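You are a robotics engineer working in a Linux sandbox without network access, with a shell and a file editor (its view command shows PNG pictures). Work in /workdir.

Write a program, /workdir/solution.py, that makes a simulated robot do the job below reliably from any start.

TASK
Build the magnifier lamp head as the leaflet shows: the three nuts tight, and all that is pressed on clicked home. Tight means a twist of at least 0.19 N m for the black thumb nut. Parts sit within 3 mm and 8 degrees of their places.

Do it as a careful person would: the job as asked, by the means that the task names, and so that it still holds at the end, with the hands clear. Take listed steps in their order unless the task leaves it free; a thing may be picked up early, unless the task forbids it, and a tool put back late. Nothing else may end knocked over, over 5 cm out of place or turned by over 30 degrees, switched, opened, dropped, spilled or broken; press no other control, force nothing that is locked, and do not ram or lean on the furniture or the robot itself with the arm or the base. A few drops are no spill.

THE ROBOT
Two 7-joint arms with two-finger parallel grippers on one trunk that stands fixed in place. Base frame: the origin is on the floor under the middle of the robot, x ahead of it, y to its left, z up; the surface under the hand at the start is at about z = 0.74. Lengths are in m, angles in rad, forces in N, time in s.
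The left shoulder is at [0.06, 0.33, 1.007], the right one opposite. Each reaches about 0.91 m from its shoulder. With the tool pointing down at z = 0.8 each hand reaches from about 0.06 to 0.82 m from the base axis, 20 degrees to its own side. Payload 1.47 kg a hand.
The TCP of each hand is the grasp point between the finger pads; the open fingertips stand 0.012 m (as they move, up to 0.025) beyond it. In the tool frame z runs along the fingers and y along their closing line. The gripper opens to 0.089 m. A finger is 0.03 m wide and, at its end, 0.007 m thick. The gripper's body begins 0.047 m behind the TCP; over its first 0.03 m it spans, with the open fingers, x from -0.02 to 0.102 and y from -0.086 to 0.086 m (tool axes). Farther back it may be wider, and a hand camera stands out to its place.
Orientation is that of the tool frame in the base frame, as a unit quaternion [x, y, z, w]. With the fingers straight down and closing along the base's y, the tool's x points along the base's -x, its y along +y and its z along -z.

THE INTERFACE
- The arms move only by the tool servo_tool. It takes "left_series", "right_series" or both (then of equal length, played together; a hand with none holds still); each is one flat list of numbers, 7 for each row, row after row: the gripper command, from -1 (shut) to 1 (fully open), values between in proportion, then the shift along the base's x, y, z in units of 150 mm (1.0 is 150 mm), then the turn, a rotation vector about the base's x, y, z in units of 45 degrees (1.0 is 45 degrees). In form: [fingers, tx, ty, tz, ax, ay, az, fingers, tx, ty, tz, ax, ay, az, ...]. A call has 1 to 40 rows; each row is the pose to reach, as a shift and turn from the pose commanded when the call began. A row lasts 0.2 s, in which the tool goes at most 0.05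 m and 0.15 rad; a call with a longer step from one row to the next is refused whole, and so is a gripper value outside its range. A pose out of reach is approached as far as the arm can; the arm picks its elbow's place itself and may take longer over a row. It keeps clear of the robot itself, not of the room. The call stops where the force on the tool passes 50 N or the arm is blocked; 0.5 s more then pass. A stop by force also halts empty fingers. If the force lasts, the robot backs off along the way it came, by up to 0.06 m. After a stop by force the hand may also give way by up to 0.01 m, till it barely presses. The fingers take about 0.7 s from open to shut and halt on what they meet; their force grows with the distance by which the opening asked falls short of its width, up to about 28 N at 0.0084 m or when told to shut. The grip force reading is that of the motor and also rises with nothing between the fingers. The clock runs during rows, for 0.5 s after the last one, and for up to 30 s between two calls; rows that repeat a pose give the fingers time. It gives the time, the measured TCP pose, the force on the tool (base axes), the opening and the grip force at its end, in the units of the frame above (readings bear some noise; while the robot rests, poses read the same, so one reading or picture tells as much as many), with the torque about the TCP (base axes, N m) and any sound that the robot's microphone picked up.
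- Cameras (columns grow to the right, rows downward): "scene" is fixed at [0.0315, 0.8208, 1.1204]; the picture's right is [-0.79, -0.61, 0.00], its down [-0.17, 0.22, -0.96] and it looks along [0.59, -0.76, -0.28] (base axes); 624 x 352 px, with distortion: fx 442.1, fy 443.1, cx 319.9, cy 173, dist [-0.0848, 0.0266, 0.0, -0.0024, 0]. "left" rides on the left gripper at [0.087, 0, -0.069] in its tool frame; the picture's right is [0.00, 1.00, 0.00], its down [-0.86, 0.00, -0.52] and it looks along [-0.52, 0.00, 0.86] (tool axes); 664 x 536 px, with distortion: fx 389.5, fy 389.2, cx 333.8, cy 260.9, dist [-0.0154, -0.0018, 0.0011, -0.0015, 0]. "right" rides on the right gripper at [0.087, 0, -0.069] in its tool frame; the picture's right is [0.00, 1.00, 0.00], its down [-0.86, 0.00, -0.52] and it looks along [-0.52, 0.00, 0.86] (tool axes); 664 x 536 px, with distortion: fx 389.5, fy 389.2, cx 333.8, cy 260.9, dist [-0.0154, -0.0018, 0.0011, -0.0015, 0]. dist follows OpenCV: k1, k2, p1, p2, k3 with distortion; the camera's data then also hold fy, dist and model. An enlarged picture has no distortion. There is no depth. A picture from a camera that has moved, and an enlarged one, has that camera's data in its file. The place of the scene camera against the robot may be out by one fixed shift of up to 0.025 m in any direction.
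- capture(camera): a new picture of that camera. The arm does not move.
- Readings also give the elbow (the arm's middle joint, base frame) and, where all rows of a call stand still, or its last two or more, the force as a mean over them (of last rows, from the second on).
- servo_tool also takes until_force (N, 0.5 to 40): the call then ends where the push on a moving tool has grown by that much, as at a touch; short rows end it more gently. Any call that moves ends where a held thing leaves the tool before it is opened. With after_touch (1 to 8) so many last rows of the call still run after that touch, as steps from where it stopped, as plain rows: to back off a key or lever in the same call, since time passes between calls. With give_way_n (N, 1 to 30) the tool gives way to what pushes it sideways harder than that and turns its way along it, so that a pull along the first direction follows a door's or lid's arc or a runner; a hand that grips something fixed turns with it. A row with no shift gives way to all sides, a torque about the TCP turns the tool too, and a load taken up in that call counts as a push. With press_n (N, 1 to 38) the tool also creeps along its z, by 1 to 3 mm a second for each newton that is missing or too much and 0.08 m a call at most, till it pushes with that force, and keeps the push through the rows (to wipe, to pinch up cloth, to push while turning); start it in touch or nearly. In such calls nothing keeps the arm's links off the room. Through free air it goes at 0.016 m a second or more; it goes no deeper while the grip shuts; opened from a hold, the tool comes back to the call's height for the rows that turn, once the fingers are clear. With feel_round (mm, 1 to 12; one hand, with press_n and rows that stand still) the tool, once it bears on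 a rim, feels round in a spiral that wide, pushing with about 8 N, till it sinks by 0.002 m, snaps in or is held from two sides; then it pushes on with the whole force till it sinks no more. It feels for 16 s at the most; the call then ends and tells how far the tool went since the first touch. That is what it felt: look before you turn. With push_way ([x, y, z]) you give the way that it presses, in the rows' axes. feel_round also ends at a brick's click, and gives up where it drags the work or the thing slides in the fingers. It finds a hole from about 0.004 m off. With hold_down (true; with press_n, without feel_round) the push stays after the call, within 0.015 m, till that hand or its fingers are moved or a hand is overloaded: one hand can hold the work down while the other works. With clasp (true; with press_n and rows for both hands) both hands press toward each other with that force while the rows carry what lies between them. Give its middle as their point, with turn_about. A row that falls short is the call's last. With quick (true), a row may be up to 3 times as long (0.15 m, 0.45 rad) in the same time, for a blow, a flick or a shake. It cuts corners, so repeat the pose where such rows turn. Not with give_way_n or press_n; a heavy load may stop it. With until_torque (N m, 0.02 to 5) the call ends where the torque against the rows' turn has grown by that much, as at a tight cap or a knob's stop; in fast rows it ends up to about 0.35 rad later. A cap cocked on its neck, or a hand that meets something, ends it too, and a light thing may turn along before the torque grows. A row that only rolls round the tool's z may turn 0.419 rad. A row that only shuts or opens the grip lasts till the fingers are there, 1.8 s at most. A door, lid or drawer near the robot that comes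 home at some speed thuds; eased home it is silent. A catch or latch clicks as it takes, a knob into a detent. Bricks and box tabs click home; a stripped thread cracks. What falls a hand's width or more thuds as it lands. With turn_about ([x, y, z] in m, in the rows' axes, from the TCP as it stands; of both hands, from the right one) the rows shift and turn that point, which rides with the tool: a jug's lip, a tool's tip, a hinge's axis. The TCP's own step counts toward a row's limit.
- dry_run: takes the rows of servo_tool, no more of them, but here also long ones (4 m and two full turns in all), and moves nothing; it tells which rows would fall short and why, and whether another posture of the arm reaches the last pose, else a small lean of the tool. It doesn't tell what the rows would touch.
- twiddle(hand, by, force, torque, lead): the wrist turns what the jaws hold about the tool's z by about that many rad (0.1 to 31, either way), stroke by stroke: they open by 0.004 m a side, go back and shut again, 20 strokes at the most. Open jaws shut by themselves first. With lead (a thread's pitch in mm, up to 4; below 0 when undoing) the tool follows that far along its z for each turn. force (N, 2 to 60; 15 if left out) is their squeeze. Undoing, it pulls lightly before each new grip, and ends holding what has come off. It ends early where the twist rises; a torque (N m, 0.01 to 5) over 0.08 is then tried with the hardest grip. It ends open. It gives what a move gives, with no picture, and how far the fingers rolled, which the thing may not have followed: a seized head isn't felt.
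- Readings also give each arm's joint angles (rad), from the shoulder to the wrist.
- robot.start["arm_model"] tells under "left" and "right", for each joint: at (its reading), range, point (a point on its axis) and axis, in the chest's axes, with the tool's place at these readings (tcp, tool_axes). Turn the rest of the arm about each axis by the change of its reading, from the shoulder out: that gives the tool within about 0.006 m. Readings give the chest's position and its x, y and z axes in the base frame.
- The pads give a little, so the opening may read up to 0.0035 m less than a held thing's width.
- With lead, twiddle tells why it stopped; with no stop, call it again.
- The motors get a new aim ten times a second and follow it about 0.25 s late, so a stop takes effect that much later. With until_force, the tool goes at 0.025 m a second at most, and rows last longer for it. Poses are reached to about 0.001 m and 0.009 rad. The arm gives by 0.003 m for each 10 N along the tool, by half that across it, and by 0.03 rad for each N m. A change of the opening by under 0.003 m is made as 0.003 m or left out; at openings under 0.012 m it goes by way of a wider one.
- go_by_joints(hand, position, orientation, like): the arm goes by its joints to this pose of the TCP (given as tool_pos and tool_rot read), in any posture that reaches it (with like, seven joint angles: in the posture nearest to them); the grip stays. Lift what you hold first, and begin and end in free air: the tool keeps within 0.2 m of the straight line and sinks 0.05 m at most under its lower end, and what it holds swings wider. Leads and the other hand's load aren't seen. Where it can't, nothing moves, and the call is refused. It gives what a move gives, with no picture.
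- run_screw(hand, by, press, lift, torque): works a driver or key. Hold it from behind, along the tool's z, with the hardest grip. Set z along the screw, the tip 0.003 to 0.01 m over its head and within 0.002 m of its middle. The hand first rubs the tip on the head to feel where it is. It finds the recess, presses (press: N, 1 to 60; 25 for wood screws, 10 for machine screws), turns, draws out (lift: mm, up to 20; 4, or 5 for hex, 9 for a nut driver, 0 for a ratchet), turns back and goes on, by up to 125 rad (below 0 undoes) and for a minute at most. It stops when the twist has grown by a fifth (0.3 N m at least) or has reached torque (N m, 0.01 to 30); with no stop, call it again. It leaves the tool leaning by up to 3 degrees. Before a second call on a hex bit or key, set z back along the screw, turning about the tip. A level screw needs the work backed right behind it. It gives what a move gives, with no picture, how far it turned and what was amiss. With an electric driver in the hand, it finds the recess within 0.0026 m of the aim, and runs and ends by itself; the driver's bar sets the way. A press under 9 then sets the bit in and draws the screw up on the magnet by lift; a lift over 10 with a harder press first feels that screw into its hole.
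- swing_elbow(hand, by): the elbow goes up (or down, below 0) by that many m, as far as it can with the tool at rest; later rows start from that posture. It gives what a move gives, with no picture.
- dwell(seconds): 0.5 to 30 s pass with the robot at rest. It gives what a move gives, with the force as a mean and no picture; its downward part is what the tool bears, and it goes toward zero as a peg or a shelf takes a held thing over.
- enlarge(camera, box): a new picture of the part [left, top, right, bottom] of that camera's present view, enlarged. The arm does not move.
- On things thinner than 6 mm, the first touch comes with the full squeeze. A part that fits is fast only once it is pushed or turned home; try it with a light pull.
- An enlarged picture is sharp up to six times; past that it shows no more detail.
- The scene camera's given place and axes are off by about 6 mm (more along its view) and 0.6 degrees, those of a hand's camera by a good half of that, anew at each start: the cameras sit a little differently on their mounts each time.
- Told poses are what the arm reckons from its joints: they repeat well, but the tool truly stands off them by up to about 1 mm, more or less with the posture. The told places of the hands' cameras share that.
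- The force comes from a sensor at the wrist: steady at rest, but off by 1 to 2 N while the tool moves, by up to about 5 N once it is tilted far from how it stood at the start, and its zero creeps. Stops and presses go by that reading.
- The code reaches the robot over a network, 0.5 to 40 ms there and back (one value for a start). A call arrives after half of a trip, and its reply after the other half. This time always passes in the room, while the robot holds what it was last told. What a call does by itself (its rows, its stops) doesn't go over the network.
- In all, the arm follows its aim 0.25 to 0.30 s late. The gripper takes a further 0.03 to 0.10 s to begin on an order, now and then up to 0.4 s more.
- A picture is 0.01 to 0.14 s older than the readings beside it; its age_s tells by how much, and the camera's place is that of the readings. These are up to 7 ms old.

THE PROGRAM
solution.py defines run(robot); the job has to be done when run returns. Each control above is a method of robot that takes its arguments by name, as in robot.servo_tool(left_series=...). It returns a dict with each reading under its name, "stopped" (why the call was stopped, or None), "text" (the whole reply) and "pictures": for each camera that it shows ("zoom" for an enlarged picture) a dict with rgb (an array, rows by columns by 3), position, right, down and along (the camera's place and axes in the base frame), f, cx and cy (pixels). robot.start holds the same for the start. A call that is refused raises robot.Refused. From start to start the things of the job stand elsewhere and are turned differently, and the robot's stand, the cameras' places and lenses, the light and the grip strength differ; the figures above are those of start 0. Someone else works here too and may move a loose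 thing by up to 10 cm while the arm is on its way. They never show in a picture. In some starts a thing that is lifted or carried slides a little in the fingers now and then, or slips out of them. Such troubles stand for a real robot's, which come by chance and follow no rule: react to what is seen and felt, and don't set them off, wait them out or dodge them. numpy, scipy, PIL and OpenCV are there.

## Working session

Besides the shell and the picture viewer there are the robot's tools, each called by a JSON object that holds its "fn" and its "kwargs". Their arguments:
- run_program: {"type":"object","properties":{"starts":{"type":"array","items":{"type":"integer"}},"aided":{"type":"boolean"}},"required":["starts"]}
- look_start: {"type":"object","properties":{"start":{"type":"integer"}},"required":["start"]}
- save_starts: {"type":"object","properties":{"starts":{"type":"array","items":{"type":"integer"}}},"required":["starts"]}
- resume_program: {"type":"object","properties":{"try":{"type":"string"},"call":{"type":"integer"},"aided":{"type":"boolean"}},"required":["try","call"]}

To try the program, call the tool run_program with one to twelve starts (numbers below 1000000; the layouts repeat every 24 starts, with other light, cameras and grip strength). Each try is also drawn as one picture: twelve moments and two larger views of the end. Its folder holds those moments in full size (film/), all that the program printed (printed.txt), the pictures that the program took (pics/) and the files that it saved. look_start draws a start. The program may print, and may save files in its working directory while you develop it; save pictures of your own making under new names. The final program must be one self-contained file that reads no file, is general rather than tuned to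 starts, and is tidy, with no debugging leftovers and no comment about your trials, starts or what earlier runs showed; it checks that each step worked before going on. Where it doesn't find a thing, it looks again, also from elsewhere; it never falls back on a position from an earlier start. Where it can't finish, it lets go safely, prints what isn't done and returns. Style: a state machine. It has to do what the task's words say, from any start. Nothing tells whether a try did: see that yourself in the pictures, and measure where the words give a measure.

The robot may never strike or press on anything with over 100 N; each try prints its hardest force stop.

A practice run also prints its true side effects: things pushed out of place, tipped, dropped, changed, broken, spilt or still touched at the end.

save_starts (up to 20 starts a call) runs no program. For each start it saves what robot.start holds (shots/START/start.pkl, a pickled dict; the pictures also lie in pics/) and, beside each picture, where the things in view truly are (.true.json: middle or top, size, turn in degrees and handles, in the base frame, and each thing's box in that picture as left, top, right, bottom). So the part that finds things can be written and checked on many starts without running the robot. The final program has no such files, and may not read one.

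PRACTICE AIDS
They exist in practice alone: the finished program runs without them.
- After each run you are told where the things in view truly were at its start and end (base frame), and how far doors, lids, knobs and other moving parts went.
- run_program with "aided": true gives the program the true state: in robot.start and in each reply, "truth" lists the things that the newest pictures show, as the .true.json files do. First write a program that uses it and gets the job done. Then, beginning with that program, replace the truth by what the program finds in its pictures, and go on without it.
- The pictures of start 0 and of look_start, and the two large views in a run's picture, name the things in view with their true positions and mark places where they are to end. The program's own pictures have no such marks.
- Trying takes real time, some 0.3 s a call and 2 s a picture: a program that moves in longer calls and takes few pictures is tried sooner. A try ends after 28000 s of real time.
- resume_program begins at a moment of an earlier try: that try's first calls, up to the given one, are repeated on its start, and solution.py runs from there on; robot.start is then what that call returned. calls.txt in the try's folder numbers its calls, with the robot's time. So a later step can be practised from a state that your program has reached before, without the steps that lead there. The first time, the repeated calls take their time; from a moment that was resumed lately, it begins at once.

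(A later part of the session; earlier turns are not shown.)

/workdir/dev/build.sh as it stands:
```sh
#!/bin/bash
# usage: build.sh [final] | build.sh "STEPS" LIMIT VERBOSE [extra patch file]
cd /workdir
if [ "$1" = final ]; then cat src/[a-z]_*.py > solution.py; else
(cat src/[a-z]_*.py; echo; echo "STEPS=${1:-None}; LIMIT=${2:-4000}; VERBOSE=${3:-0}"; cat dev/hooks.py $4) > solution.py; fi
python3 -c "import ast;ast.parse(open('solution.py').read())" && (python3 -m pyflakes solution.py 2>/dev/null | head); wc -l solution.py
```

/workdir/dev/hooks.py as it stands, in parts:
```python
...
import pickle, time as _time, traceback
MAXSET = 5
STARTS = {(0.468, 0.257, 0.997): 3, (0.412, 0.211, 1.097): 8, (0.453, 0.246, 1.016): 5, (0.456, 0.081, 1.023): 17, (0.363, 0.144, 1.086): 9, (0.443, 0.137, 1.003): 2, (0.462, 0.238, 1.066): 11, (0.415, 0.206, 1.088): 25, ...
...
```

{"fn": "run_program", "kwargs": {"starts": [6,14,1,11,3,5,8,10,12,16,9,13], "aided": true}}

```text
start 6: the program ran to its end; ended at 655 s after 485 calls; force stops 0; side effects: none; picture: runs/041_start6/film.png
truly, at the start (base frame, m): cushion ring middle [0.746, -0.323, 0.754], turned -90.0 degrees; magnifier lens middle [0.621, -0.323, 0.757], turned -90.0 degrees; clamp ring middle [0.741, -0.183, 0.756], turned -90.0 degrees; black thumb nut middle [0.475, -0.174, 0.749], turned 50.0 degrees; black thumb nut middle [0.603, -0.193, 0.757], turned -157.0 degrees; black thumb nut middle [0.541, -0.355, 0.757], turned 42.0 degrees; yellow bulb unit middle [0.539, 0.147, 0.759], turned -90.0 degrees; yellow bulb unit middle [0.467, 0.398, 0.749], turned 169.0 degrees; yellow bulb unit middle [0.498, 0.25, 0.759], turned -108.0 degrees; purple bulb unit middle [0.473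, -0.125, 0.749], turned 92.0 degrees; purple bulb unit middle [0.466, 0.353, 0.749], turned -88.0 degrees; purple bulb unit middle [0.558, 0.398, 0.759], turned 131.0 degrees; lamp driver middle [0.469, 0.104, 0.75], turned 2.0 degrees; red plug-in fuse middle [0.569, -0.251, 0.755], turned 119.0 degrees; neck hood middle [0.769, 0.087, 0.768], turned -90.0 degrees; dimmer knob middle [0.769, -0.071, 0.758], turned -90.0 degrees
truly, at the end (base frame, m): cushion ring middle [0.606, 0.007, 0.762], turned -62.0 degrees; magnifier lens middle [0.606, 0.007, 0.774], turned -65.0 degrees; clamp ring middle [0.616, 0.007, 0.788], turned -90.0 degrees; black thumb nut middle [0.475, -0.174, 0.749], turned 50.0 degrees; black thumb nut middle [0.603, -0.193, 0.757], turned -157.0 degrees; black thumb nut middle [0.541, -0.355, 0.757], turned 42.0 degrees; yellow bulb unit middle [0.539, 0.147, 0.759], turned -90.0 degrees; yellow bulb unit middle [0.467, 0.398, 0.749], turned 169.0 degrees; yellow bulb unit middle [0.498, 0.25, 0.759], turned -108.0 degrees; purple bulb unit middle [0.473, -0.125, 0.749], turned 92.0 degrees; purple bulb unit middle [0.466, 0.353, 0.749], turned -88.0 degrees; purple bulb unit middle [0.558, 0.398, 0.759], turned 131.0 degrees; lamp driver middle [0.469, 0.104, 0.75], turned 2.0 degrees; red plug-in fuse middle [0.569, -0.251, 0.755], turned 119.0 degrees; neck hood middle [0.769, 0.087, 0.768], turned -90.0 degrees; dimmer knob middle [0.769, -0.071, 0.758], turned -90.0 degrees
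INSPECT: the magnifier lens is not where it was
open 0 slack 0
time 654.8 calls 485 views 102

start 14: the program ran to its end; ended at 614 s after 510 calls; force stops 0; side effects: none; picture: runs/041_start14/film.png
truly, at the start (base frame, m): cushion ring middle [0.791, -0.268, 0.754], turned 175.0 degrees; magnifier lens middle [0.527, -0.292, 0.757], turned -23.0 degrees; clamp ring middle [0.741, -0.133, 0.756], turned -90.0 degrees; black thumb nut middle [0.478, -0.175, 0.752], turned 106.0 degrees; black thumb nut middle [0.469, -0.107, 0.747], turned -138.0 degrees; black thumb nut middle [0.625, -0.192, 0.757], turned -80.0 degrees; yellow bulb unit middle [0.577, 0.184, 0.759], turned 164.0 degrees; yellow bulb unit middle [0.467, 0.096, 0.749], turned 172.0 degrees; yellow bulb unit middle [0.53, 0.477, 0.749], turned 178.0 degrees; purple bulb unit middle [0.549, 0.282, 0.759], turned 11.0 degrees; purple bulb unit middle [0.469, 0.208, 0.749], turned -88.0 degrees; purple bulb unit middle [0.491, 0.404, 0.759], turned 138.0 degrees; lamp driver middle [0.667, -0.339, 0.76], turned -2.0 degrees; red plug-in fuse middle [0.711, -0.227, 0.755], turned 26.0 degrees; neck hood middle [0.769, 0.137, 0.768], turned -90.0 degrees; dimmer knob middle [0.769, -0.021, 0.758], turned -90.0 degrees
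truly, at the end (base frame, m): cushion ring middle [0.606, 0.058, 0.762], turned -153.0 degrees; magnifier lens middle [0.606, 0.057, 0.774], turned -21.0 degrees; clamp ring middle [0.617, 0.058, 0.788], turned -90.0 degrees; black thumb nut middle [0.478, -0.175, 0.752], turned 107.0 degrees; black thumb nut middle [0.469, -0.107, 0.747], turned -138.0 degrees; black thumb nut middle [0.625, -0.192, 0.757], turned -80.0 degrees; yellow bulb unit middle [0.577, 0.184, 0.759], turned 164.0 degrees; yellow bulb unit middle [0.467, 0.096, 0.749], turned 172.0 degrees; yellow bulb unit middle [0.53, 0.477, 0.749], turned 178.0 degrees; purple bulb unit middle [0.549, 0.282, 0.759], turned 11.0 degrees; purple bulb unit middle [0.469, 0.208, 0.749], turned -88.0 degrees; purple bulb unit middle [0.491, 0.404, 0.759], turned 138.0 degrees; lamp driver middle [0.667, -0.339, 0.76], turned -2.0 degrees; red plug-in fuse middle [0.711, -0.227, 0.755], turned 26.0 degrees; neck hood middle [0.769, 0.137, 0.768], turned -90.0 degrees; dimmer knob middle [0.769, -0.021, 0.758], turned -90.0 degrees
open 0 slack 0
time 614.0 calls 510 views 94

start 1: the program ran to its end; ended at 504 s after 395 calls; force stops 0; side effects: none; picture: runs/041_start1/film.png
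truly, at the start (base frame, m): cushion ring middle [0.789, -0.276, 0.754], turned -128.0 degrees; magnifier lens middle [0.636, -0.3, 0.757], turned -66.0 degrees; clamp ring middle [0.741, -0.133, 0.756], turned -90.0 degrees; black thumb nut middle [0.541, -0.093, 0.757], turned 5.0 degrees; black thumb nut middle [0.476, 0.037, 0.749], turned 29.0 degrees; black thumb nut middle [0.63, -0.188, 0.757], turned 158.0 degrees; yellow bulb unit middle [0.564, 0.212, 0.759], turned -55.0 degrees; yellow bulb unit middle [0.488, 0.293, 0.759], turned -17.0 degrees; yellow bulb unit middle [0.522, 0.344, 0.759], turned -173.0 degrees; purple bulb unit middle [0.565, 0.258, 0.759], turned 56.0 degrees; purple bulb unit middle [0.496, 0.422, 0.759], turned -84.0 degrees; purple bulb unit middle [0.472, 0.343, 0.749], turned -66.0 degrees; lamp driver middle [0.63, -0.093, 0.76], turned -118.0 degrees; red plug-in fuse middle [0.548, -0.252, 0.755], turned -62.0 degrees; neck hood middle [0.769, 0.137, 0.768], turned -90.0 degrees; dimmer knob middle [0.769, -0.021, 0.758], turned -90.0 degrees
truly, at the end (base frame, m): cushion ring middle [0.606, 0.058, 0.762], turned -96.0 degrees; magnifier lens middle [0.606, 0.058, 0.774], turned -27.0 degrees; clamp ring middle [0.616, 0.058, 0.788], turned -90.0 degrees; black thumb nut middle [0.541, -0.093, 0.757], turned 5.0 degrees; black thumb nut middle [0.476, 0.037, 0.749], turned 29.0 degrees; black thumb nut middle [0.63, -0.188, 0.757], turned 158.0 degrees; yellow bulb unit middle [0.564, 0.212, 0.759], turned -55.0 degrees; yellow bulb unit middle [0.488, 0.293, 0.759], turned -17.0 degrees; yellow bulb unit middle [0.522, 0.344, 0.759], turned -173.0 degrees; purple bulb unit middle [0.565, 0.258, 0.759], turned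 56.0 degrees; purple bulb unit middle [0.496, 0.422, 0.759], turned -84.0 degrees; purple bulb unit middle [0.472, 0.343, 0.749], turned -66.0 degrees; lamp driver middle [0.63, -0.093, 0.76], turned -118.0 degrees; red plug-in fuse middle [0.548, -0.252, 0.755], turned -62.0 degrees; neck hood middle [0.769, 0.137, 0.768], turned -90.0 degrees; dimmer knob middle [0.769, -0.021, 0.758], turned -90.0 degrees
INSERT: the right hand is held up on its way
open 0 slack 0
time 504.1 calls 395 views 88

start 11: the program ran to its end; ended at 551 s after 427 calls; force stops 0; side effects: none; picture: runs/041_start11/film.png
truly, at the start (base frame, m): cushion ring middle [0.545, -0.349, 0.754], turned 144.0 degrees; magnifier lens middle [0.73, -0.312, 0.757], turned -9.0 degrees; clamp ring middle [0.791, -0.183, 0.756], turned -90.0 degrees; black thumb nut middle [0.597, 0.197, 0.757], turned 28.0 degrees; black thumb nut middle [0.522, 0.052, 0.747], turned 52.0 degrees; black thumb nut middle [0.563, -0.254, 0.757], turned 82.0 degrees; yellow bulb unit middle [0.681, 0.159, 0.759], turned 114.0 degrees; yellow bulb unit middle [0.576, 0.417, 0.749], turned 94.0 degrees; yellow bulb unit middle [0.542, 0.302, 0.759], turned 154.0 degrees; purple bulb unit middle [0.517, 0.42, 0.749], turned -84.0 degrees; purple bulb unit middle [0.518, 0.135, 0.749], turned 115.0 degrees; purple bulb unit middle [0.664, 0.209, 0.759], turned 129.0 degrees; lamp driver middle [0.519, -0.147, 0.755], turned -56.0 degrees; red plug-in fuse middle [0.686, -0.237, 0.755], turned -142.0 degrees; neck hood middle [0.819, 0.087, 0.768], turned -90.0 degrees; dimmer knob middle [0.701, -0.182, 0.758], turned -5.0 degrees
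truly, at the end (base frame, m): magnifier lens middle [0.656, 0.007, 0.774], turned 20.0 degrees; clamp ring middle [0.667, 0.007, 0.788], turned -90.0 degrees; black thumb nut middle [0.597, 0.197, 0.757], turned 28.0 degrees; black thumb nut middle [0.522, 0.052, 0.747], turned 52.0 degrees; black thumb nut middle [0.563, -0.254, 0.757], turned 82.0 degrees; yellow bulb unit middle [0.681, 0.159, 0.759], turned 114.0 degrees; yellow bulb unit middle [0.576, 0.417, 0.749], turned 94.0 degrees; yellow bulb unit middle [0.542, 0.302, 0.759], turned 154.0 degrees; purple bulb unit middle [0.517, 0.42, 0.749], turned -84.0 degrees; purple bulb unit middle [0.518, 0.135, 0.749], turned 115.0 degrees; purple bulb unit middle [0.664, 0.209, 0.759], turned 129.0 degrees; lamp driver middle [0.518, -0.147, 0.755], turned -56.0 degrees; red plug-in fuse middle [0.686, -0.237, 0.755], turned -142.0 degrees; neck hood middle [0.819, 0.087, 0.768], turned -90.0 degrees; dimmer knob middle [0.701, -0.182, 0.758], turned -5.0 degrees; diffuser ring middle [0.754, 0.365, 0.759], turned -85.0 degrees
INSERT: there is nothing under the magnifier lens
INSPECT: the cushion ring is not where it was
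open 0 slack 0
time 551.0 calls 427 views 93

start 3: the program ran to its end; ended at 569 s after 455 calls; force stops 0; side effects: none; picture: runs/041_start3/film.png
truly, at the start (base frame, m): cushion ring middle [0.785, -0.181, 0.754], turned 164.0 degrees; magnifier lens middle [0.621, -0.173, 0.757], turned -90.0 degrees; clamp ring middle [0.741, -0.033, 0.756], turned -90.0 degrees; black thumb nut middle [0.503, 0.025, 0.757], turned 44.0 degrees; black thumb nut middle [0.531, -0.043, 0.757], turned -90.0 degrees; black thumb nut middle [0.504, -0.104, 0.757], turned -65.0 degrees; yellow bulb unit middle [0.648, 0.307, 0.759], turned -165.0 degrees; yellow bulb unit middle [0.505, 0.402, 0.759], turned -180.0 degrees; yellow bulb unit middle [0.466, 0.391, 0.749], turned -95.0 degrees; purple bulb unit middle [0.496, 0.519, 0.759], turned -160.0 degrees; purple bulb unit middle [0.539, 0.473, 0.759], turned -27.0 degrees; purple bulb unit middle [0.49, 0.582, 0.749], turned 8.0 degrees; lamp driver middle [0.594, 0.021, 0.76], turned 30.0 degrees; red plug-in fuse middle [0.606, -0.068, 0.759], turned -90.0 degrees; neck hood middle [0.769, 0.237, 0.768], turned -90.0 degrees; dimmer knob middle [0.645, -0.034, 0.758], turned -127.0 degrees
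truly, at the end (base frame, m): cushion ring middle [0.605, 0.157, 0.762], turned -164.0 degrees; magnifier lens middle [0.607, 0.157, 0.774], turned -65.0 degrees; clamp ring middle [0.616, 0.157, 0.788], turned -90.0 degrees; black thumb nut middle [0.503, 0.025, 0.757], turned 44.0 degrees; black thumb nut middle [0.531, -0.043, 0.757], turned -90.0 degrees; black thumb nut middle [0.504, -0.104, 0.757], turned -65.0 degrees; yellow bulb unit middle [0.648, 0.307, 0.759], turned -165.0 degrees; yellow bulb unit middle [0.505, 0.402, 0.759], turned -180.0 degrees; yellow bulb unit middle [0.466, 0.391, 0.749], turned -95.0 degrees; purple bulb unit middle [0.496, 0.519, 0.759], turned -160.0 degrees; purple bulb unit middle [0.539, 0.473, 0.759], turned -27.0 degrees; purple bulb unit middle [0.49, 0.582, 0.749], turned 8.0 degrees; lamp driver middle [0.594, 0.021, 0.76], turned 30.0 degrees; red plug-in fuse middle [0.606, -0.068, 0.759], turned -90.0 degrees; neck hood middle [0.769, 0.237, 0.768], turned -90.0 degrees; dimmer knob middle [0.645, -0.034, 0.758], turned -127.0 degrees
PICK: the fingers hold 0.0 mm, not the clamp ring
open 0 slack 0
time 568.6 calls 455 views 92

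start 5: the program ran to its end; ended at 691 s after 518 calls; force stops 0; side effects: none; picture: runs/041_start5/film.png
truly, at the start (base frame, m): cushion ring middle [0.779, -0.214, 0.754], turned 13.0 degrees; magnifier lens middle [0.574, -0.128, 0.757], turned -2.0 degrees; clamp ring middle [0.721, -0.026, 0.756], turned -84.0 degrees; black thumb nut middle [0.514, 0.015, 0.757], turned -42.0 degrees; black thumb nut middle [0.531, -0.043, 0.757], turned -90.0 degrees; black thumb nut middle [0.497, -0.144, 0.757], turned -119.0 degrees; yellow bulb unit middle [0.562, 0.286, 0.759], turned 75.0 degrees; yellow bulb unit middle [0.561, 0.476, 0.759], turned 129.0 degrees; yellow bulb unit middle [0.617, 0.573, 0.749], turned -126.0 degrees; purple bulb unit middle [0.537, 0.427, 0.759], turned -73.0 degrees; purple bulb unit middle [0.51, 0.473, 0.759], turned -156.0 degrees; lamp driver middle [0.622, 0.002, 0.76], turned -168.0 degrees; red plug-in fuse middle [0.686, -0.137, 0.755], turned -82.0 degrees; neck hood middle [0.769, 0.237, 0.768], turned -90.0 degrees; dimmer knob middle [0.769, 0.079, 0.758], turned -90.0 degrees; diffuser ring middle [0.696, 0.419, 0.759], turned -90.0 degrees
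truly, at the end (base frame, m): cushion ring middle [0.605, 0.157, 0.762], turned 45.0 degrees; magnifier lens middle [0.606, 0.157, 0.774], turned 70.0 degrees; clamp ring middle [0.616, 0.157, 0.788], turned -90.0 degrees; black thumb nut middle [0.514, 0.015, 0.757], turned -42.0 degrees; black thumb nut middle [0.531, -0.043, 0.757], turned -90.0 degrees; black thumb nut middle [0.497, -0.144, 0.757], turned -119.0 degrees; yellow bulb unit middle [0.562, 0.286, 0.759], turned 75.0 degrees; yellow bulb unit middle [0.561, 0.476, 0.759], turned 129.0 degrees; yellow bulb unit middle [0.617, 0.573, 0.749], turned -126.0 degrees; purple bulb unit middle [0.537, 0.427, 0.759], turned -73.0 degrees; purple bulb unit middle [0.487, 0.573, 0.749], turned 75.0 degrees; purple bulb unit middle [0.51, 0.473, 0.759], turned -156.0 degrees; lamp driver middle [0.622, 0.002, 0.76], turned -168.0 degrees; red plug-in fuse middle [0.686, -0.137, 0.755], turned -82.0 degrees; neck hood middle [0.769, 0.237, 0.768], turned -90.0 degrees; dimmer knob middle [0.769, 0.079, 0.758], turned -90.0 degrees
ALIGN: the right hand is held up on its way
CHOOSE: no magnifier lens is in sight
open 0 slack 0
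time 690.6 calls 518 views 114

start 8: the program ran to its end; ended at 426 s after 340 calls; force stops 0; side effects: none; picture: runs/041_start8/film.png
truly, at the start (base frame, m): cushion ring middle [0.746, -0.273, 0.754], turned -90.0 degrees; magnifier lens middle [0.497, -0.283, 0.757], turned -24.0 degrees; clamp ring middle [0.741, -0.133, 0.756], turned -90.0 degrees; black thumb nut middle [0.473, 0.02, 0.747], turned 141.0 degrees; black thumb nut middle [0.626, -0.322, 0.757], turned -40.0 degrees; black thumb nut middle [0.644, -0.157, 0.757], turned 68.0 degrees; yellow bulb unit middle [0.539, 0.197, 0.759], turned -90.0 degrees; yellow bulb unit middle [0.539, 0.362, 0.759], turned 54.0 degrees; yellow bulb unit middle [0.468, 0.326, 0.749], turned 91.0 degrees; purple bulb unit middle [0.476, 0.283, 0.749], turned -104.0 degrees; purple bulb unit middle [0.628, 0.477, 0.749], turned 125.0 degrees; purple bulb unit middle [0.499, 0.377, 0.759], turned -47.0 degrees; lamp driver middle [0.566, -0.136, 0.76], turned -33.0 degrees; red plug-in fuse middle [0.641, -0.235, 0.755], turned -127.0 degrees; neck hood middle [0.769, 0.137, 0.768], turned -90.0 degrees; dimmer knob middle [0.769, -0.021, 0.758], turned -90.0 degrees
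truly, at the end (base frame, m): cushion ring middle [0.606, 0.057, 0.762], turned -61.0 degrees; magnifier lens middle [0.606, 0.057, 0.774], turned -2.0 degrees; clamp ring middle [0.616, 0.057, 0.788], turned -90.0 degrees; black thumb nut middle [0.473, 0.02, 0.747], turned 141.0 degrees; black thumb nut middle [0.626, -0.322, 0.757], turned -40.0 degrees; black thumb nut middle [0.644, -0.157, 0.757], turned 68.0 degrees; yellow bulb unit middle [0.539, 0.197, 0.759], turned -90.0 degrees; yellow bulb unit middle [0.539, 0.362, 0.759], turned 54.0 degrees; yellow bulb unit middle [0.468, 0.326, 0.749], turned 91.0 degrees; purple bulb unit middle [0.476, 0.283, 0.749], turned -104.0 degrees; purple bulb unit middle [0.628, 0.477, 0.749], turned 125.0 degrees; purple bulb unit middle [0.499, 0.377, 0.759], turned -47.0 degrees; lamp driver middle [0.566, -0.136, 0.76], turned -33.0 degrees; red plug-in fuse middle [0.641, -0.235, 0.755], turned -127.0 degrees; neck hood middle [0.769, 0.137, 0.768], turned -90.0 degrees; dimmer knob middle [0.769, -0.021, 0.758], turned -90.0 degrees
PICK: the fingers hold 0.0 mm, not the cushion ring
open 0 slack 0
time 425.9 calls 340 views 75

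start 10: the program ran to its end; ended at 712 s after 536 calls; force stops 0; side effects: none; picture: runs/041_start10/film.png
truly, at the start (base frame, m): cushion ring middle [0.76, -0.275, 0.754], turned 3.0 degrees; magnifier lens middle [0.563, -0.289, 0.757], turned 10.0 degrees; clamp ring middle [0.741, -0.133, 0.756], turned -90.0 degrees; black thumb nut middle [0.632, -0.097, 0.757], turned 135.0 degrees; black thumb nut middle [0.476, -0.078, 0.749], turned -2.0 degrees; black thumb nut middle [0.644, -0.245, 0.757], turned 64.0 degrees; yellow bulb unit middle [0.539, 0.197, 0.759], turned -90.0 degrees; yellow bulb unit middle [0.499, 0.311, 0.759], turned 55.0 degrees; yellow bulb unit middle [0.668, 0.467, 0.749], turned 1.0 degrees; purple bulb unit middle [0.511, 0.247, 0.759], turned 145.0 degrees; purple bulb unit middle [0.502, 0.404, 0.759], turned -90.0 degrees; purple bulb unit middle [0.499, 0.21, 0.759], turned 13.0 degrees; lamp driver middle [0.46, -0.136, 0.753], turned 111.0 degrees; red plug-in fuse middle [0.626, -0.15, 0.755], turned 171.0 degrees; neck hood middle [0.769, 0.137, 0.768], turned -90.0 degrees; dimmer knob middle [0.769, -0.021, 0.758], turned -90.0 degrees
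truly, at the end (base frame, m): cushion ring middle [0.605, 0.057, 0.762], turned 34.0 degrees; magnifier lens middle [0.606, 0.057, 0.774], turned 33.0 degrees; clamp ring middle [0.617, 0.057, 0.788], turned -90.0 degrees; black thumb nut middle [0.632, -0.097, 0.757], turned 135.0 degrees; black thumb nut middle [0.476, -0.078, 0.749], turned -2.0 degrees; black thumb nut middle [0.644, -0.245, 0.757], turned 64.0 degrees; yellow bulb unit middle [0.539, 0.197, 0.759], turned -90.0 degrees; yellow bulb unit middle [0.499, 0.311, 0.759], turned 55.0 degrees; yellow bulb unit middle [0.668, 0.467, 0.749], turned 1.0 degrees; purple bulb unit middle [0.511, 0.247, 0.759], turned 145.0 degrees; purple bulb unit middle [0.502, 0.404, 0.759], turned -90.0 degrees; purple bulb unit middle [0.499, 0.21, 0.759], turned 13.0 degrees; lamp driver middle [0.46, -0.136, 0.753], turned 111.0 degrees; red plug-in fuse middle [0.626, -0.15, 0.755], turned 171.0 degrees; neck hood middle [0.769, 0.137, 0.768], turned -90.0 degrees; dimmer knob middle [0.769, -0.021, 0.758], turned -90.0 degrees
INSPECT: the magnifier lens is not where it was
open 0 slack 0
time 712.4 calls 536 views 105

start 12: the program ran to its end; ended at 540 s after 448 calls; force stops 0; side effects: none; picture: runs/041_start12/film.png
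truly, at the start (base frame, m): cushion ring middle [0.646, -0.373, 0.754], turned -90.0 degrees; magnifier lens middle [0.525, -0.404, 0.757], turned 6.0 degrees; clamp ring middle [0.641, -0.233, 0.756], turned -90.0 degrees; black thumb nut middle [0.37, -0.193, 0.752], turned -102.0 degrees; black thumb nut middle [0.632, -0.459, 0.747], turned -79.0 degrees; black thumb nut middle [0.439, -0.34, 0.757], turned 3.0 degrees; yellow bulb unit middle [0.439, 0.097, 0.759], turned -90.0 degrees; yellow bulb unit middle [0.455, 0.271, 0.759], turned -136.0 degrees; yellow bulb unit middle [0.431, 0.366, 0.749], turned -147.0 degrees; purple bulb unit middle [0.379, 0.363, 0.749], turned -123.0 degrees; purple bulb unit middle [0.4, 0.317, 0.759], turned -33.0 degrees; purple bulb unit middle [0.367, 0.223, 0.749], turned 82.0 degrees; lamp driver middle [0.374, -0.263, 0.757], turned 134.0 degrees; red plug-in fuse middle [0.449, -0.384, 0.755], turned 20.0 degrees; neck hood middle [0.669, 0.037, 0.768], turned -90.0 degrees; dimmer knob middle [0.669, -0.121, 0.758], turned -90.0 degrees
truly, at the end (base frame, m): magnifier lens middle [0.506, -0.042, 0.774], turned 47.0 degrees; clamp ring middle [0.516, -0.043, 0.788], turned -90.0 degrees; black thumb nut middle [0.37, -0.193, 0.752], turned -102.0 degrees; black thumb nut middle [0.632, -0.459, 0.747], turned -79.0 degrees; black thumb nut middle [0.439, -0.34, 0.757], turned 3.0 degrees; yellow bulb unit middle [0.439, 0.097, 0.759], turned -90.0 degrees; yellow bulb unit middle [0.455, 0.271, 0.759], turned -136.0 degrees; yellow bulb unit middle [0.431, 0.366, 0.749], turned -147.0 degrees; purple bulb unit middle [0.379, 0.363, 0.749], turned -123.0 degrees; purple bulb unit middle [0.4, 0.317, 0.759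], turned -33.0 degrees; purple bulb unit middle [0.367, 0.223, 0.749], turned 82.0 degrees; lamp driver middle [0.374, -0.263, 0.757], turned 134.0 degrees; red plug-in fuse middle [0.449, -0.384, 0.755], turned 20.0 degrees; neck hood middle [0.669, 0.037, 0.768], turned -90.0 degrees; dimmer knob middle [0.669, -0.121, 0.758], turned -90.0 degrees; diffuser ring middle [0.596, 0.219, 0.759], turned -90.0 degrees
INSERT: the right hand is held up on its way
open 0 slack 0
time 540.0 calls 448 views 92

start 16: the program ran to its end; ended at 551 s after 435 calls; force stops 0; side effects: none; picture: runs/041_start16/film.png
truly, at the start (base frame, m): cushion ring middle [0.546, -0.373, 0.754], turned -90.0 degrees; magnifier lens middle [0.421, -0.373, 0.757], turned -90.0 degrees; clamp ring middle [0.531, -0.241, 0.756], turned -102.0 degrees; black thumb nut middle [0.276, -0.262, 0.749], turned -65.0 degrees; black thumb nut middle [0.376, -0.198, 0.757], turned 75.0 degrees; black thumb nut middle [0.342, -0.273, 0.757], turned -61.0 degrees; yellow bulb unit middle [0.356, 0.091, 0.759], turned 142.0 degrees; yellow bulb unit middle [0.27, 0.323, 0.749], turned 94.0 degrees; yellow bulb unit middle [0.331, 0.217, 0.759], turned 91.0 degrees; purple bulb unit middle [0.277, 0.101, 0.749], turned -13.0 degrees; purple bulb unit middle [0.27, 0.299, 0.749], turned -89.0 degrees; purple bulb unit middle [0.364, 0.263, 0.759], turned 160.0 degrees; lamp driver middle [0.269, -0.105, 0.755], turned -7.0 degrees; red plug-in fuse middle [0.312, -0.359, 0.755], turned -161.0 degrees; neck hood middle [0.569, 0.037, 0.768], turned -90.0 degrees; dimmer knob middle [0.631, -0.312, 0.748], turned -47.0 degrees
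truly, at the end (base frame, m): magnifier lens middle [0.406, -0.043, 0.774], turned -40.0 degrees; clamp ring middle [0.416, -0.043, 0.788], turned -90.0 degrees; black thumb nut middle [0.276, -0.262, 0.749], turned -65.0 degrees; black thumb nut middle [0.376, -0.198, 0.757], turned 75.0 degrees; black thumb nut middle [0.342, -0.273, 0.757], turned -61.0 degrees; yellow bulb unit middle [0.356, 0.091, 0.759], turned 142.0 degrees; yellow bulb unit middle [0.27, 0.323, 0.749], turned 94.0 degrees; yellow bulb unit middle [0.331, 0.217, 0.759], turned 91.0 degrees; purple bulb unit middle [0.277, 0.101, 0.749], turned -13.0 degrees; purple bulb unit middle [0.27, 0.299, 0.749], turned -89.0 degrees; purple bulb unit middle [0.364, 0.263, 0.759], turned 160.0 degrees; lamp driver middle [0.269, -0.105, 0.755], turned -7.0 degrees; red plug-in fuse middle [0.312, -0.359, 0.755], turned -161.0 degrees; neck hood middle [0.569, 0.037, 0.768], turned -90.0 degrees; dimmer knob middle [0.631, -0.312, 0.748], turned -47.0 degrees; diffuser ring middle [0.496, 0.219, 0.759], turned -90.0 degrees
PICK: the fingers hold 1.5 mm, not the cushion ring
PICK: the right hand did not get where it was sent
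open 0 slack 0
time 551.3 calls 435 views 95

start 9: the program ran to its end; ended at 918 s after 679 calls; force stops 0; side effects: none; picture: runs/041_start9/film.png
truly, at the start (base frame, m): cushion ring middle [0.783, -0.354, 0.754], turned 173.0 degrees; magnifier lens middle [0.671, -0.323, 0.757], turned -90.0 degrees; clamp ring middle [0.81, -0.182, 0.756], turned 93.0 degrees; black thumb nut middle [0.64, -0.403, 0.749], turned -18.0 degrees; black thumb nut middle [0.551, -0.155, 0.757], turned 20.0 degrees; black thumb nut middle [0.589, -0.307, 0.757], turned 87.0 degrees; yellow bulb unit middle [0.653, 0.138, 0.759], turned -89.0 degrees; yellow bulb unit middle [0.514, 0.302, 0.749], turned -92.0 degrees; yellow bulb unit middle [0.575, 0.217, 0.759], turned 7.0 degrees; purple bulb unit middle [0.552, 0.337, 0.759], turned 15.0 degrees; purple bulb unit middle [0.52, 0.041, 0.749], turned -61.0 degrees; purple bulb unit middle [0.538, 0.419, 0.749], turned 59.0 degrees; lamp driver middle [0.696, -0.15, 0.76], turned -85.0 degrees; red plug-in fuse middle [0.719, -0.207, 0.755], turned 122.0 degrees; neck hood middle [0.819, 0.087, 0.768], turned -90.0 degrees; dimmer knob middle [0.819, -0.071, 0.758], turned -90.0 degrees
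truly, at the end (base frame, m): cushion ring middle [0.617, 0.019, 0.762], turned -154.0 degrees; magnifier lens middle [0.618, 0.02, 0.774], turned -64.0 degrees; clamp ring middle [0.612, 0.011, 0.788], turned 150.0 degrees; black thumb nut middle [0.551, -0.155, 0.757], turned 20.0 degrees; black thumb nut middle [0.678, 0.019, 0.792], turned -68.0 degrees; yellow bulb unit middle [0.653, 0.138, 0.759], turned -89.0 degrees; yellow bulb unit middle [0.514, 0.302, 0.749], turned -92.0 degrees; yellow bulb unit middle [0.575, 0.217, 0.759], turned 7.0 degrees; purple bulb unit middle [0.552, 0.337, 0.759], turned 15.0 degrees; purple bulb unit middle [0.512, 0.044, 0.749], turned -63.0 degrees; purple bulb unit middle [0.538, 0.419, 0.749], turned 59.0 degrees; lamp driver middle [0.696, -0.15, 0.76], turned -85.0 degrees; red plug-in fuse middle [0.719, -0.207, 0.755], turned 122.0 degrees; neck hood middle [0.819, 0.087, 0.768], turned -90.0 degrees; dimmer knob middle [0.819, -0.071, 0.758], turned -90.0 degrees; diffuser ring middle [0.746, 0.269, 0.759], turned -90.0 degrees
PICK: the right hand is held up on its way
ALIGN: the cushion ring has moved in the fingers
open 0 slack 0
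time 918.0 calls 679 views 114

start 13: the program ran to its end; ended at 985 s after 756 calls; force stops 0; side effects: none; picture: runs/041_start13/film.png
truly, at the start (base frame, m): cushion ring middle [0.745, -0.403, 0.754], turned 23.0 degrees; magnifier lens middle [0.621, -0.373, 0.757], turned -90.0 degrees; clamp ring middle [0.741, -0.233, 0.756], turned -90.0 degrees; black thumb nut middle [0.535, -0.434, 0.757], turned 100.0 degrees; black thumb nut middle [0.575, -0.2, 0.757], turned 51.0 degrees; black thumb nut middle [0.649, -0.248, 0.757], turned 159.0 degrees; yellow bulb unit middle [0.652, 0.118, 0.759], turned 6.0 degrees; yellow bulb unit middle [0.52, 0.373, 0.749], turned -83.0 degrees; yellow bulb unit middle [0.492, 0.093, 0.759], turned 161.0 degrees; purple bulb unit middle [0.505, 0.287, 0.759], turned 144.0 degrees; purple bulb unit middle [0.494, 0.241, 0.759], turned 92.0 degrees; purple bulb unit middle [0.714, 0.133, 0.759], turned -70.0 degrees; lamp driver middle [0.468, -0.322, 0.755], turned 165.0 degrees; red plug-in fuse middle [0.519, -0.277, 0.755], turned -28.0 degrees; neck hood middle [0.769, 0.037, 0.768], turned -90.0 degrees; dimmer knob middle [0.638, -0.199, 0.758], turned 162.0 degrees
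truly, at the end (base frame, m): cushion ring middle [0.606, -0.043, 0.762], turned 56.0 degrees; magnifier lens middle [0.607, -0.043, 0.774], turned -61.0 degrees; clamp ring middle [0.617, -0.043, 0.788], turned -90.0 degrees; black thumb nut middle [0.511, -0.187, 0.757], turned 115.0 degrees; black thumb nut middle [0.666, -0.043, 0.792], turned 114.0 degrees; black thumb nut middle [0.649, -0.248, 0.757], turned 159.0 degrees; yellow bulb unit middle [0.652, 0.118, 0.759], turned 6.0 degrees; yellow bulb unit middle [0.52, 0.373, 0.749], turned -83.0 degrees; yellow bulb unit middle [0.492, 0.093, 0.759], turned 161.0 degrees; purple bulb unit middle [0.505, 0.287, 0.759], turned 144.0 degrees; purple bulb unit middle [0.494, 0.241, 0.759], turned 92.0 degrees; purple bulb unit middle [0.714, 0.133, 0.759], turned -70.0 degrees; lamp driver middle [0.467, -0.322, 0.755], turned 166.0 degrees; red plug-in fuse middle [0.519, -0.276, 0.755], turned -28.0 degrees; neck hood middle [0.769, 0.037, 0.768], turned -90.0 degrees; dimmer knob middle [0.638, -0.199, 0.758], turned 162.0 degrees
ALIGN: the right hand is held up on its way
open 0 slack 0
time 985.4 calls 756 views 129
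```

```bash
cd /workdir; for s in 9 16 3 8; do echo "== $s"; grep -B5 "TROUBLE" runs/041_start$s/log.txt | grep -v "CHOOSE\|DRAW_NEAR\|DECIDE\|RECOVER\|CALIBRATE\|TICK_OFF\|fit recognise" | sed 's/np.float64//g; s/array//g; s/  */ /g' | cut -c1-200; done
```

```text
== 9
 172.8 PICK cushion ring #123 r tw 102/115 elbow 1.10 [-0.3 0.7 -0.7]
 179.2 fit pick [32] 112/112 moved [0.2 0.3 0.1] [-0. -0.1 0.1] at [ 783.3 -353.8 754.6]
 183.4 #133 r {'until_force': 5} [ 742.5 -354.1 782.8] F [-1.2, -0.6, 1.3] Tz -0.01 gap 0.0181 stopped in row 9 (right hand): TOUCHe now lies on the row's 
 186.0 #134 r {'until_force': 5} [ 742.3 -354. 782.9] F [-0.3, 0.7, 0.9] Tz 0.01 gap 0.0181 stopped in row 3 (right hand): TOUCHe now lies on the row's 
 187.3 #135 r {'until_force': 5} [ 742.5 -354.6 782.9] F [0.2, -0.3, 0.2] Tz 0.0 gap 0.0181 stopped in row 3 (right hand): TOUCHe now lies on the row's 
 188.6 TROUBLE the right hand is held up on its way
--
 279.4 swing right [0.32, -0.3539, 1.15] -49 None
 284.0 fit pick [48] 112/112 moved [ 0.1 -0.3 0.2] [-0.1 -0. 0. ] at [ 776. -318. 754.4]
 293.3 ALIGN cushion ring #203 r tw 49/57 elbow 1.15 [-0.2 0.4 -0.3]
 296.5 fit refit [49] 403/457 moved [ 1.1 0.9 -0. ] [ 0.1 0. -0. ] at [618.5 17.9 750.3]
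 301.2 fit see_hold [50] 22/85 moved [-0. 0.1 0.1] [ 0. 0.6 -0. ] 0.8s TRUE [618. 18. 774.] T13 y-156.0 seen [618.7 18.3 783.1]
 301.2 TROUBLE the cushion ring has moved in the fingers
== 16
 135.0 PLAN_GRASP cushion ring #105 r tw -107/-115 elbow 1.28 [ 0.4 -0.5 0.2]
 135.0 plan right merit 4.23 w 8 pick [ 505.7 -364.4 777.9] pitch 0 twist 82 spin 45 rest None 0.5s
 135.0 PICK cushion ring #106 r tw -107/-115 elbow 1.28 [ 0.4 -0.5 0.2]
 146.4 fit pick [29] 113/113 moved [ 0.1 -0.4 0. ] [-0. 0. 0.] at [ 545.4 -373.5 754.4]
 161.2 TROUBLE the fingers hold 1.5 mm, not the cushion ring
--
 290.6 PLAN_GRASP magnifier lens #215 r tw -116/-116 elbow 1.30 [-0.2 0.1 -0. ]
 290.6 plan right merit 5.10 w 7 pick [ 380.9 -361.7 783.1] pitch 0 twist 79 spin 45 rest None 0.5s
 290.6 PICK magnifier lens #216 r tw -116/-116 elbow 1.30 [-0.2 0.1 -0. ]
 301.7 fit pick [52] 129/130 moved [ 0.1 -0. -0. ] [0.1 0.1 0. ] at [ 420.4 -373.1 757.9]
 309.5 #229 r {} [ 380.1 -361.5 856.8] F [-0.3, -0.1, -0.4] Tz -0.01 gap 0.0 stopped in row 4 (right hand): the held thing left the tool; the commanded pose is now the measured one
 310.8 TROUBLE the right hand did not get where it was sent
== 3
 271.5 PLAN_GRASP clamp ring #227 r tw -107/-115 elbow 1.13 [ 0.6 -0.3 0.3]
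 271.5 plan right merit 3.99 w 6 pick [695.7 -52.9 780.1] pitch 0 twist 96 spin 0.0 rest None 0.4s
 271.5 PICK clamp ring #228 r tw -107/-115 elbow 1.13 [ 0.6 -0.3 0.3]
 282.8 fit pick [52] 194/196 moved [ 0.2 -0. 0. ] [ 0. -0.1 -0. ] at [731.1 -32.7 756.7]
 290.4 TROUBLE the fingers hold 0.0 mm, not the clamp ring
== 8
 139.9 PLAN_GRASP cushion ring #105 r tw -100/-115 elbow 1.12 [ 0.4 -0.7 0.6]
 139.9 plan right merit 4.02 w 8 pick [ 705.6 -273.8 777.9] pitch 0 twist 88 spin 30 rest None 0.6s
 139.9 PICK cushion ring #106 r tw -100/-115 elbow 1.12 [ 0.4 -0.7 0.6]
 151.5 fit pick [29] 112/112 moved [0.2 0.1 0. ] [-0.1 -0.1 -0.2] at [ 746.3 -272. 754.4]
 161.0 TROUBLE the fingers hold 0.0 mm, not the cushion ring
```

```bash
cd /workdir; sed -i 's/^MAXSET = 5/MAXSET = 12/' dev/hooks.py; cp -r src src_bak_0350; dev/build.sh None 6500 0
```

```text
2751 solution.py
```

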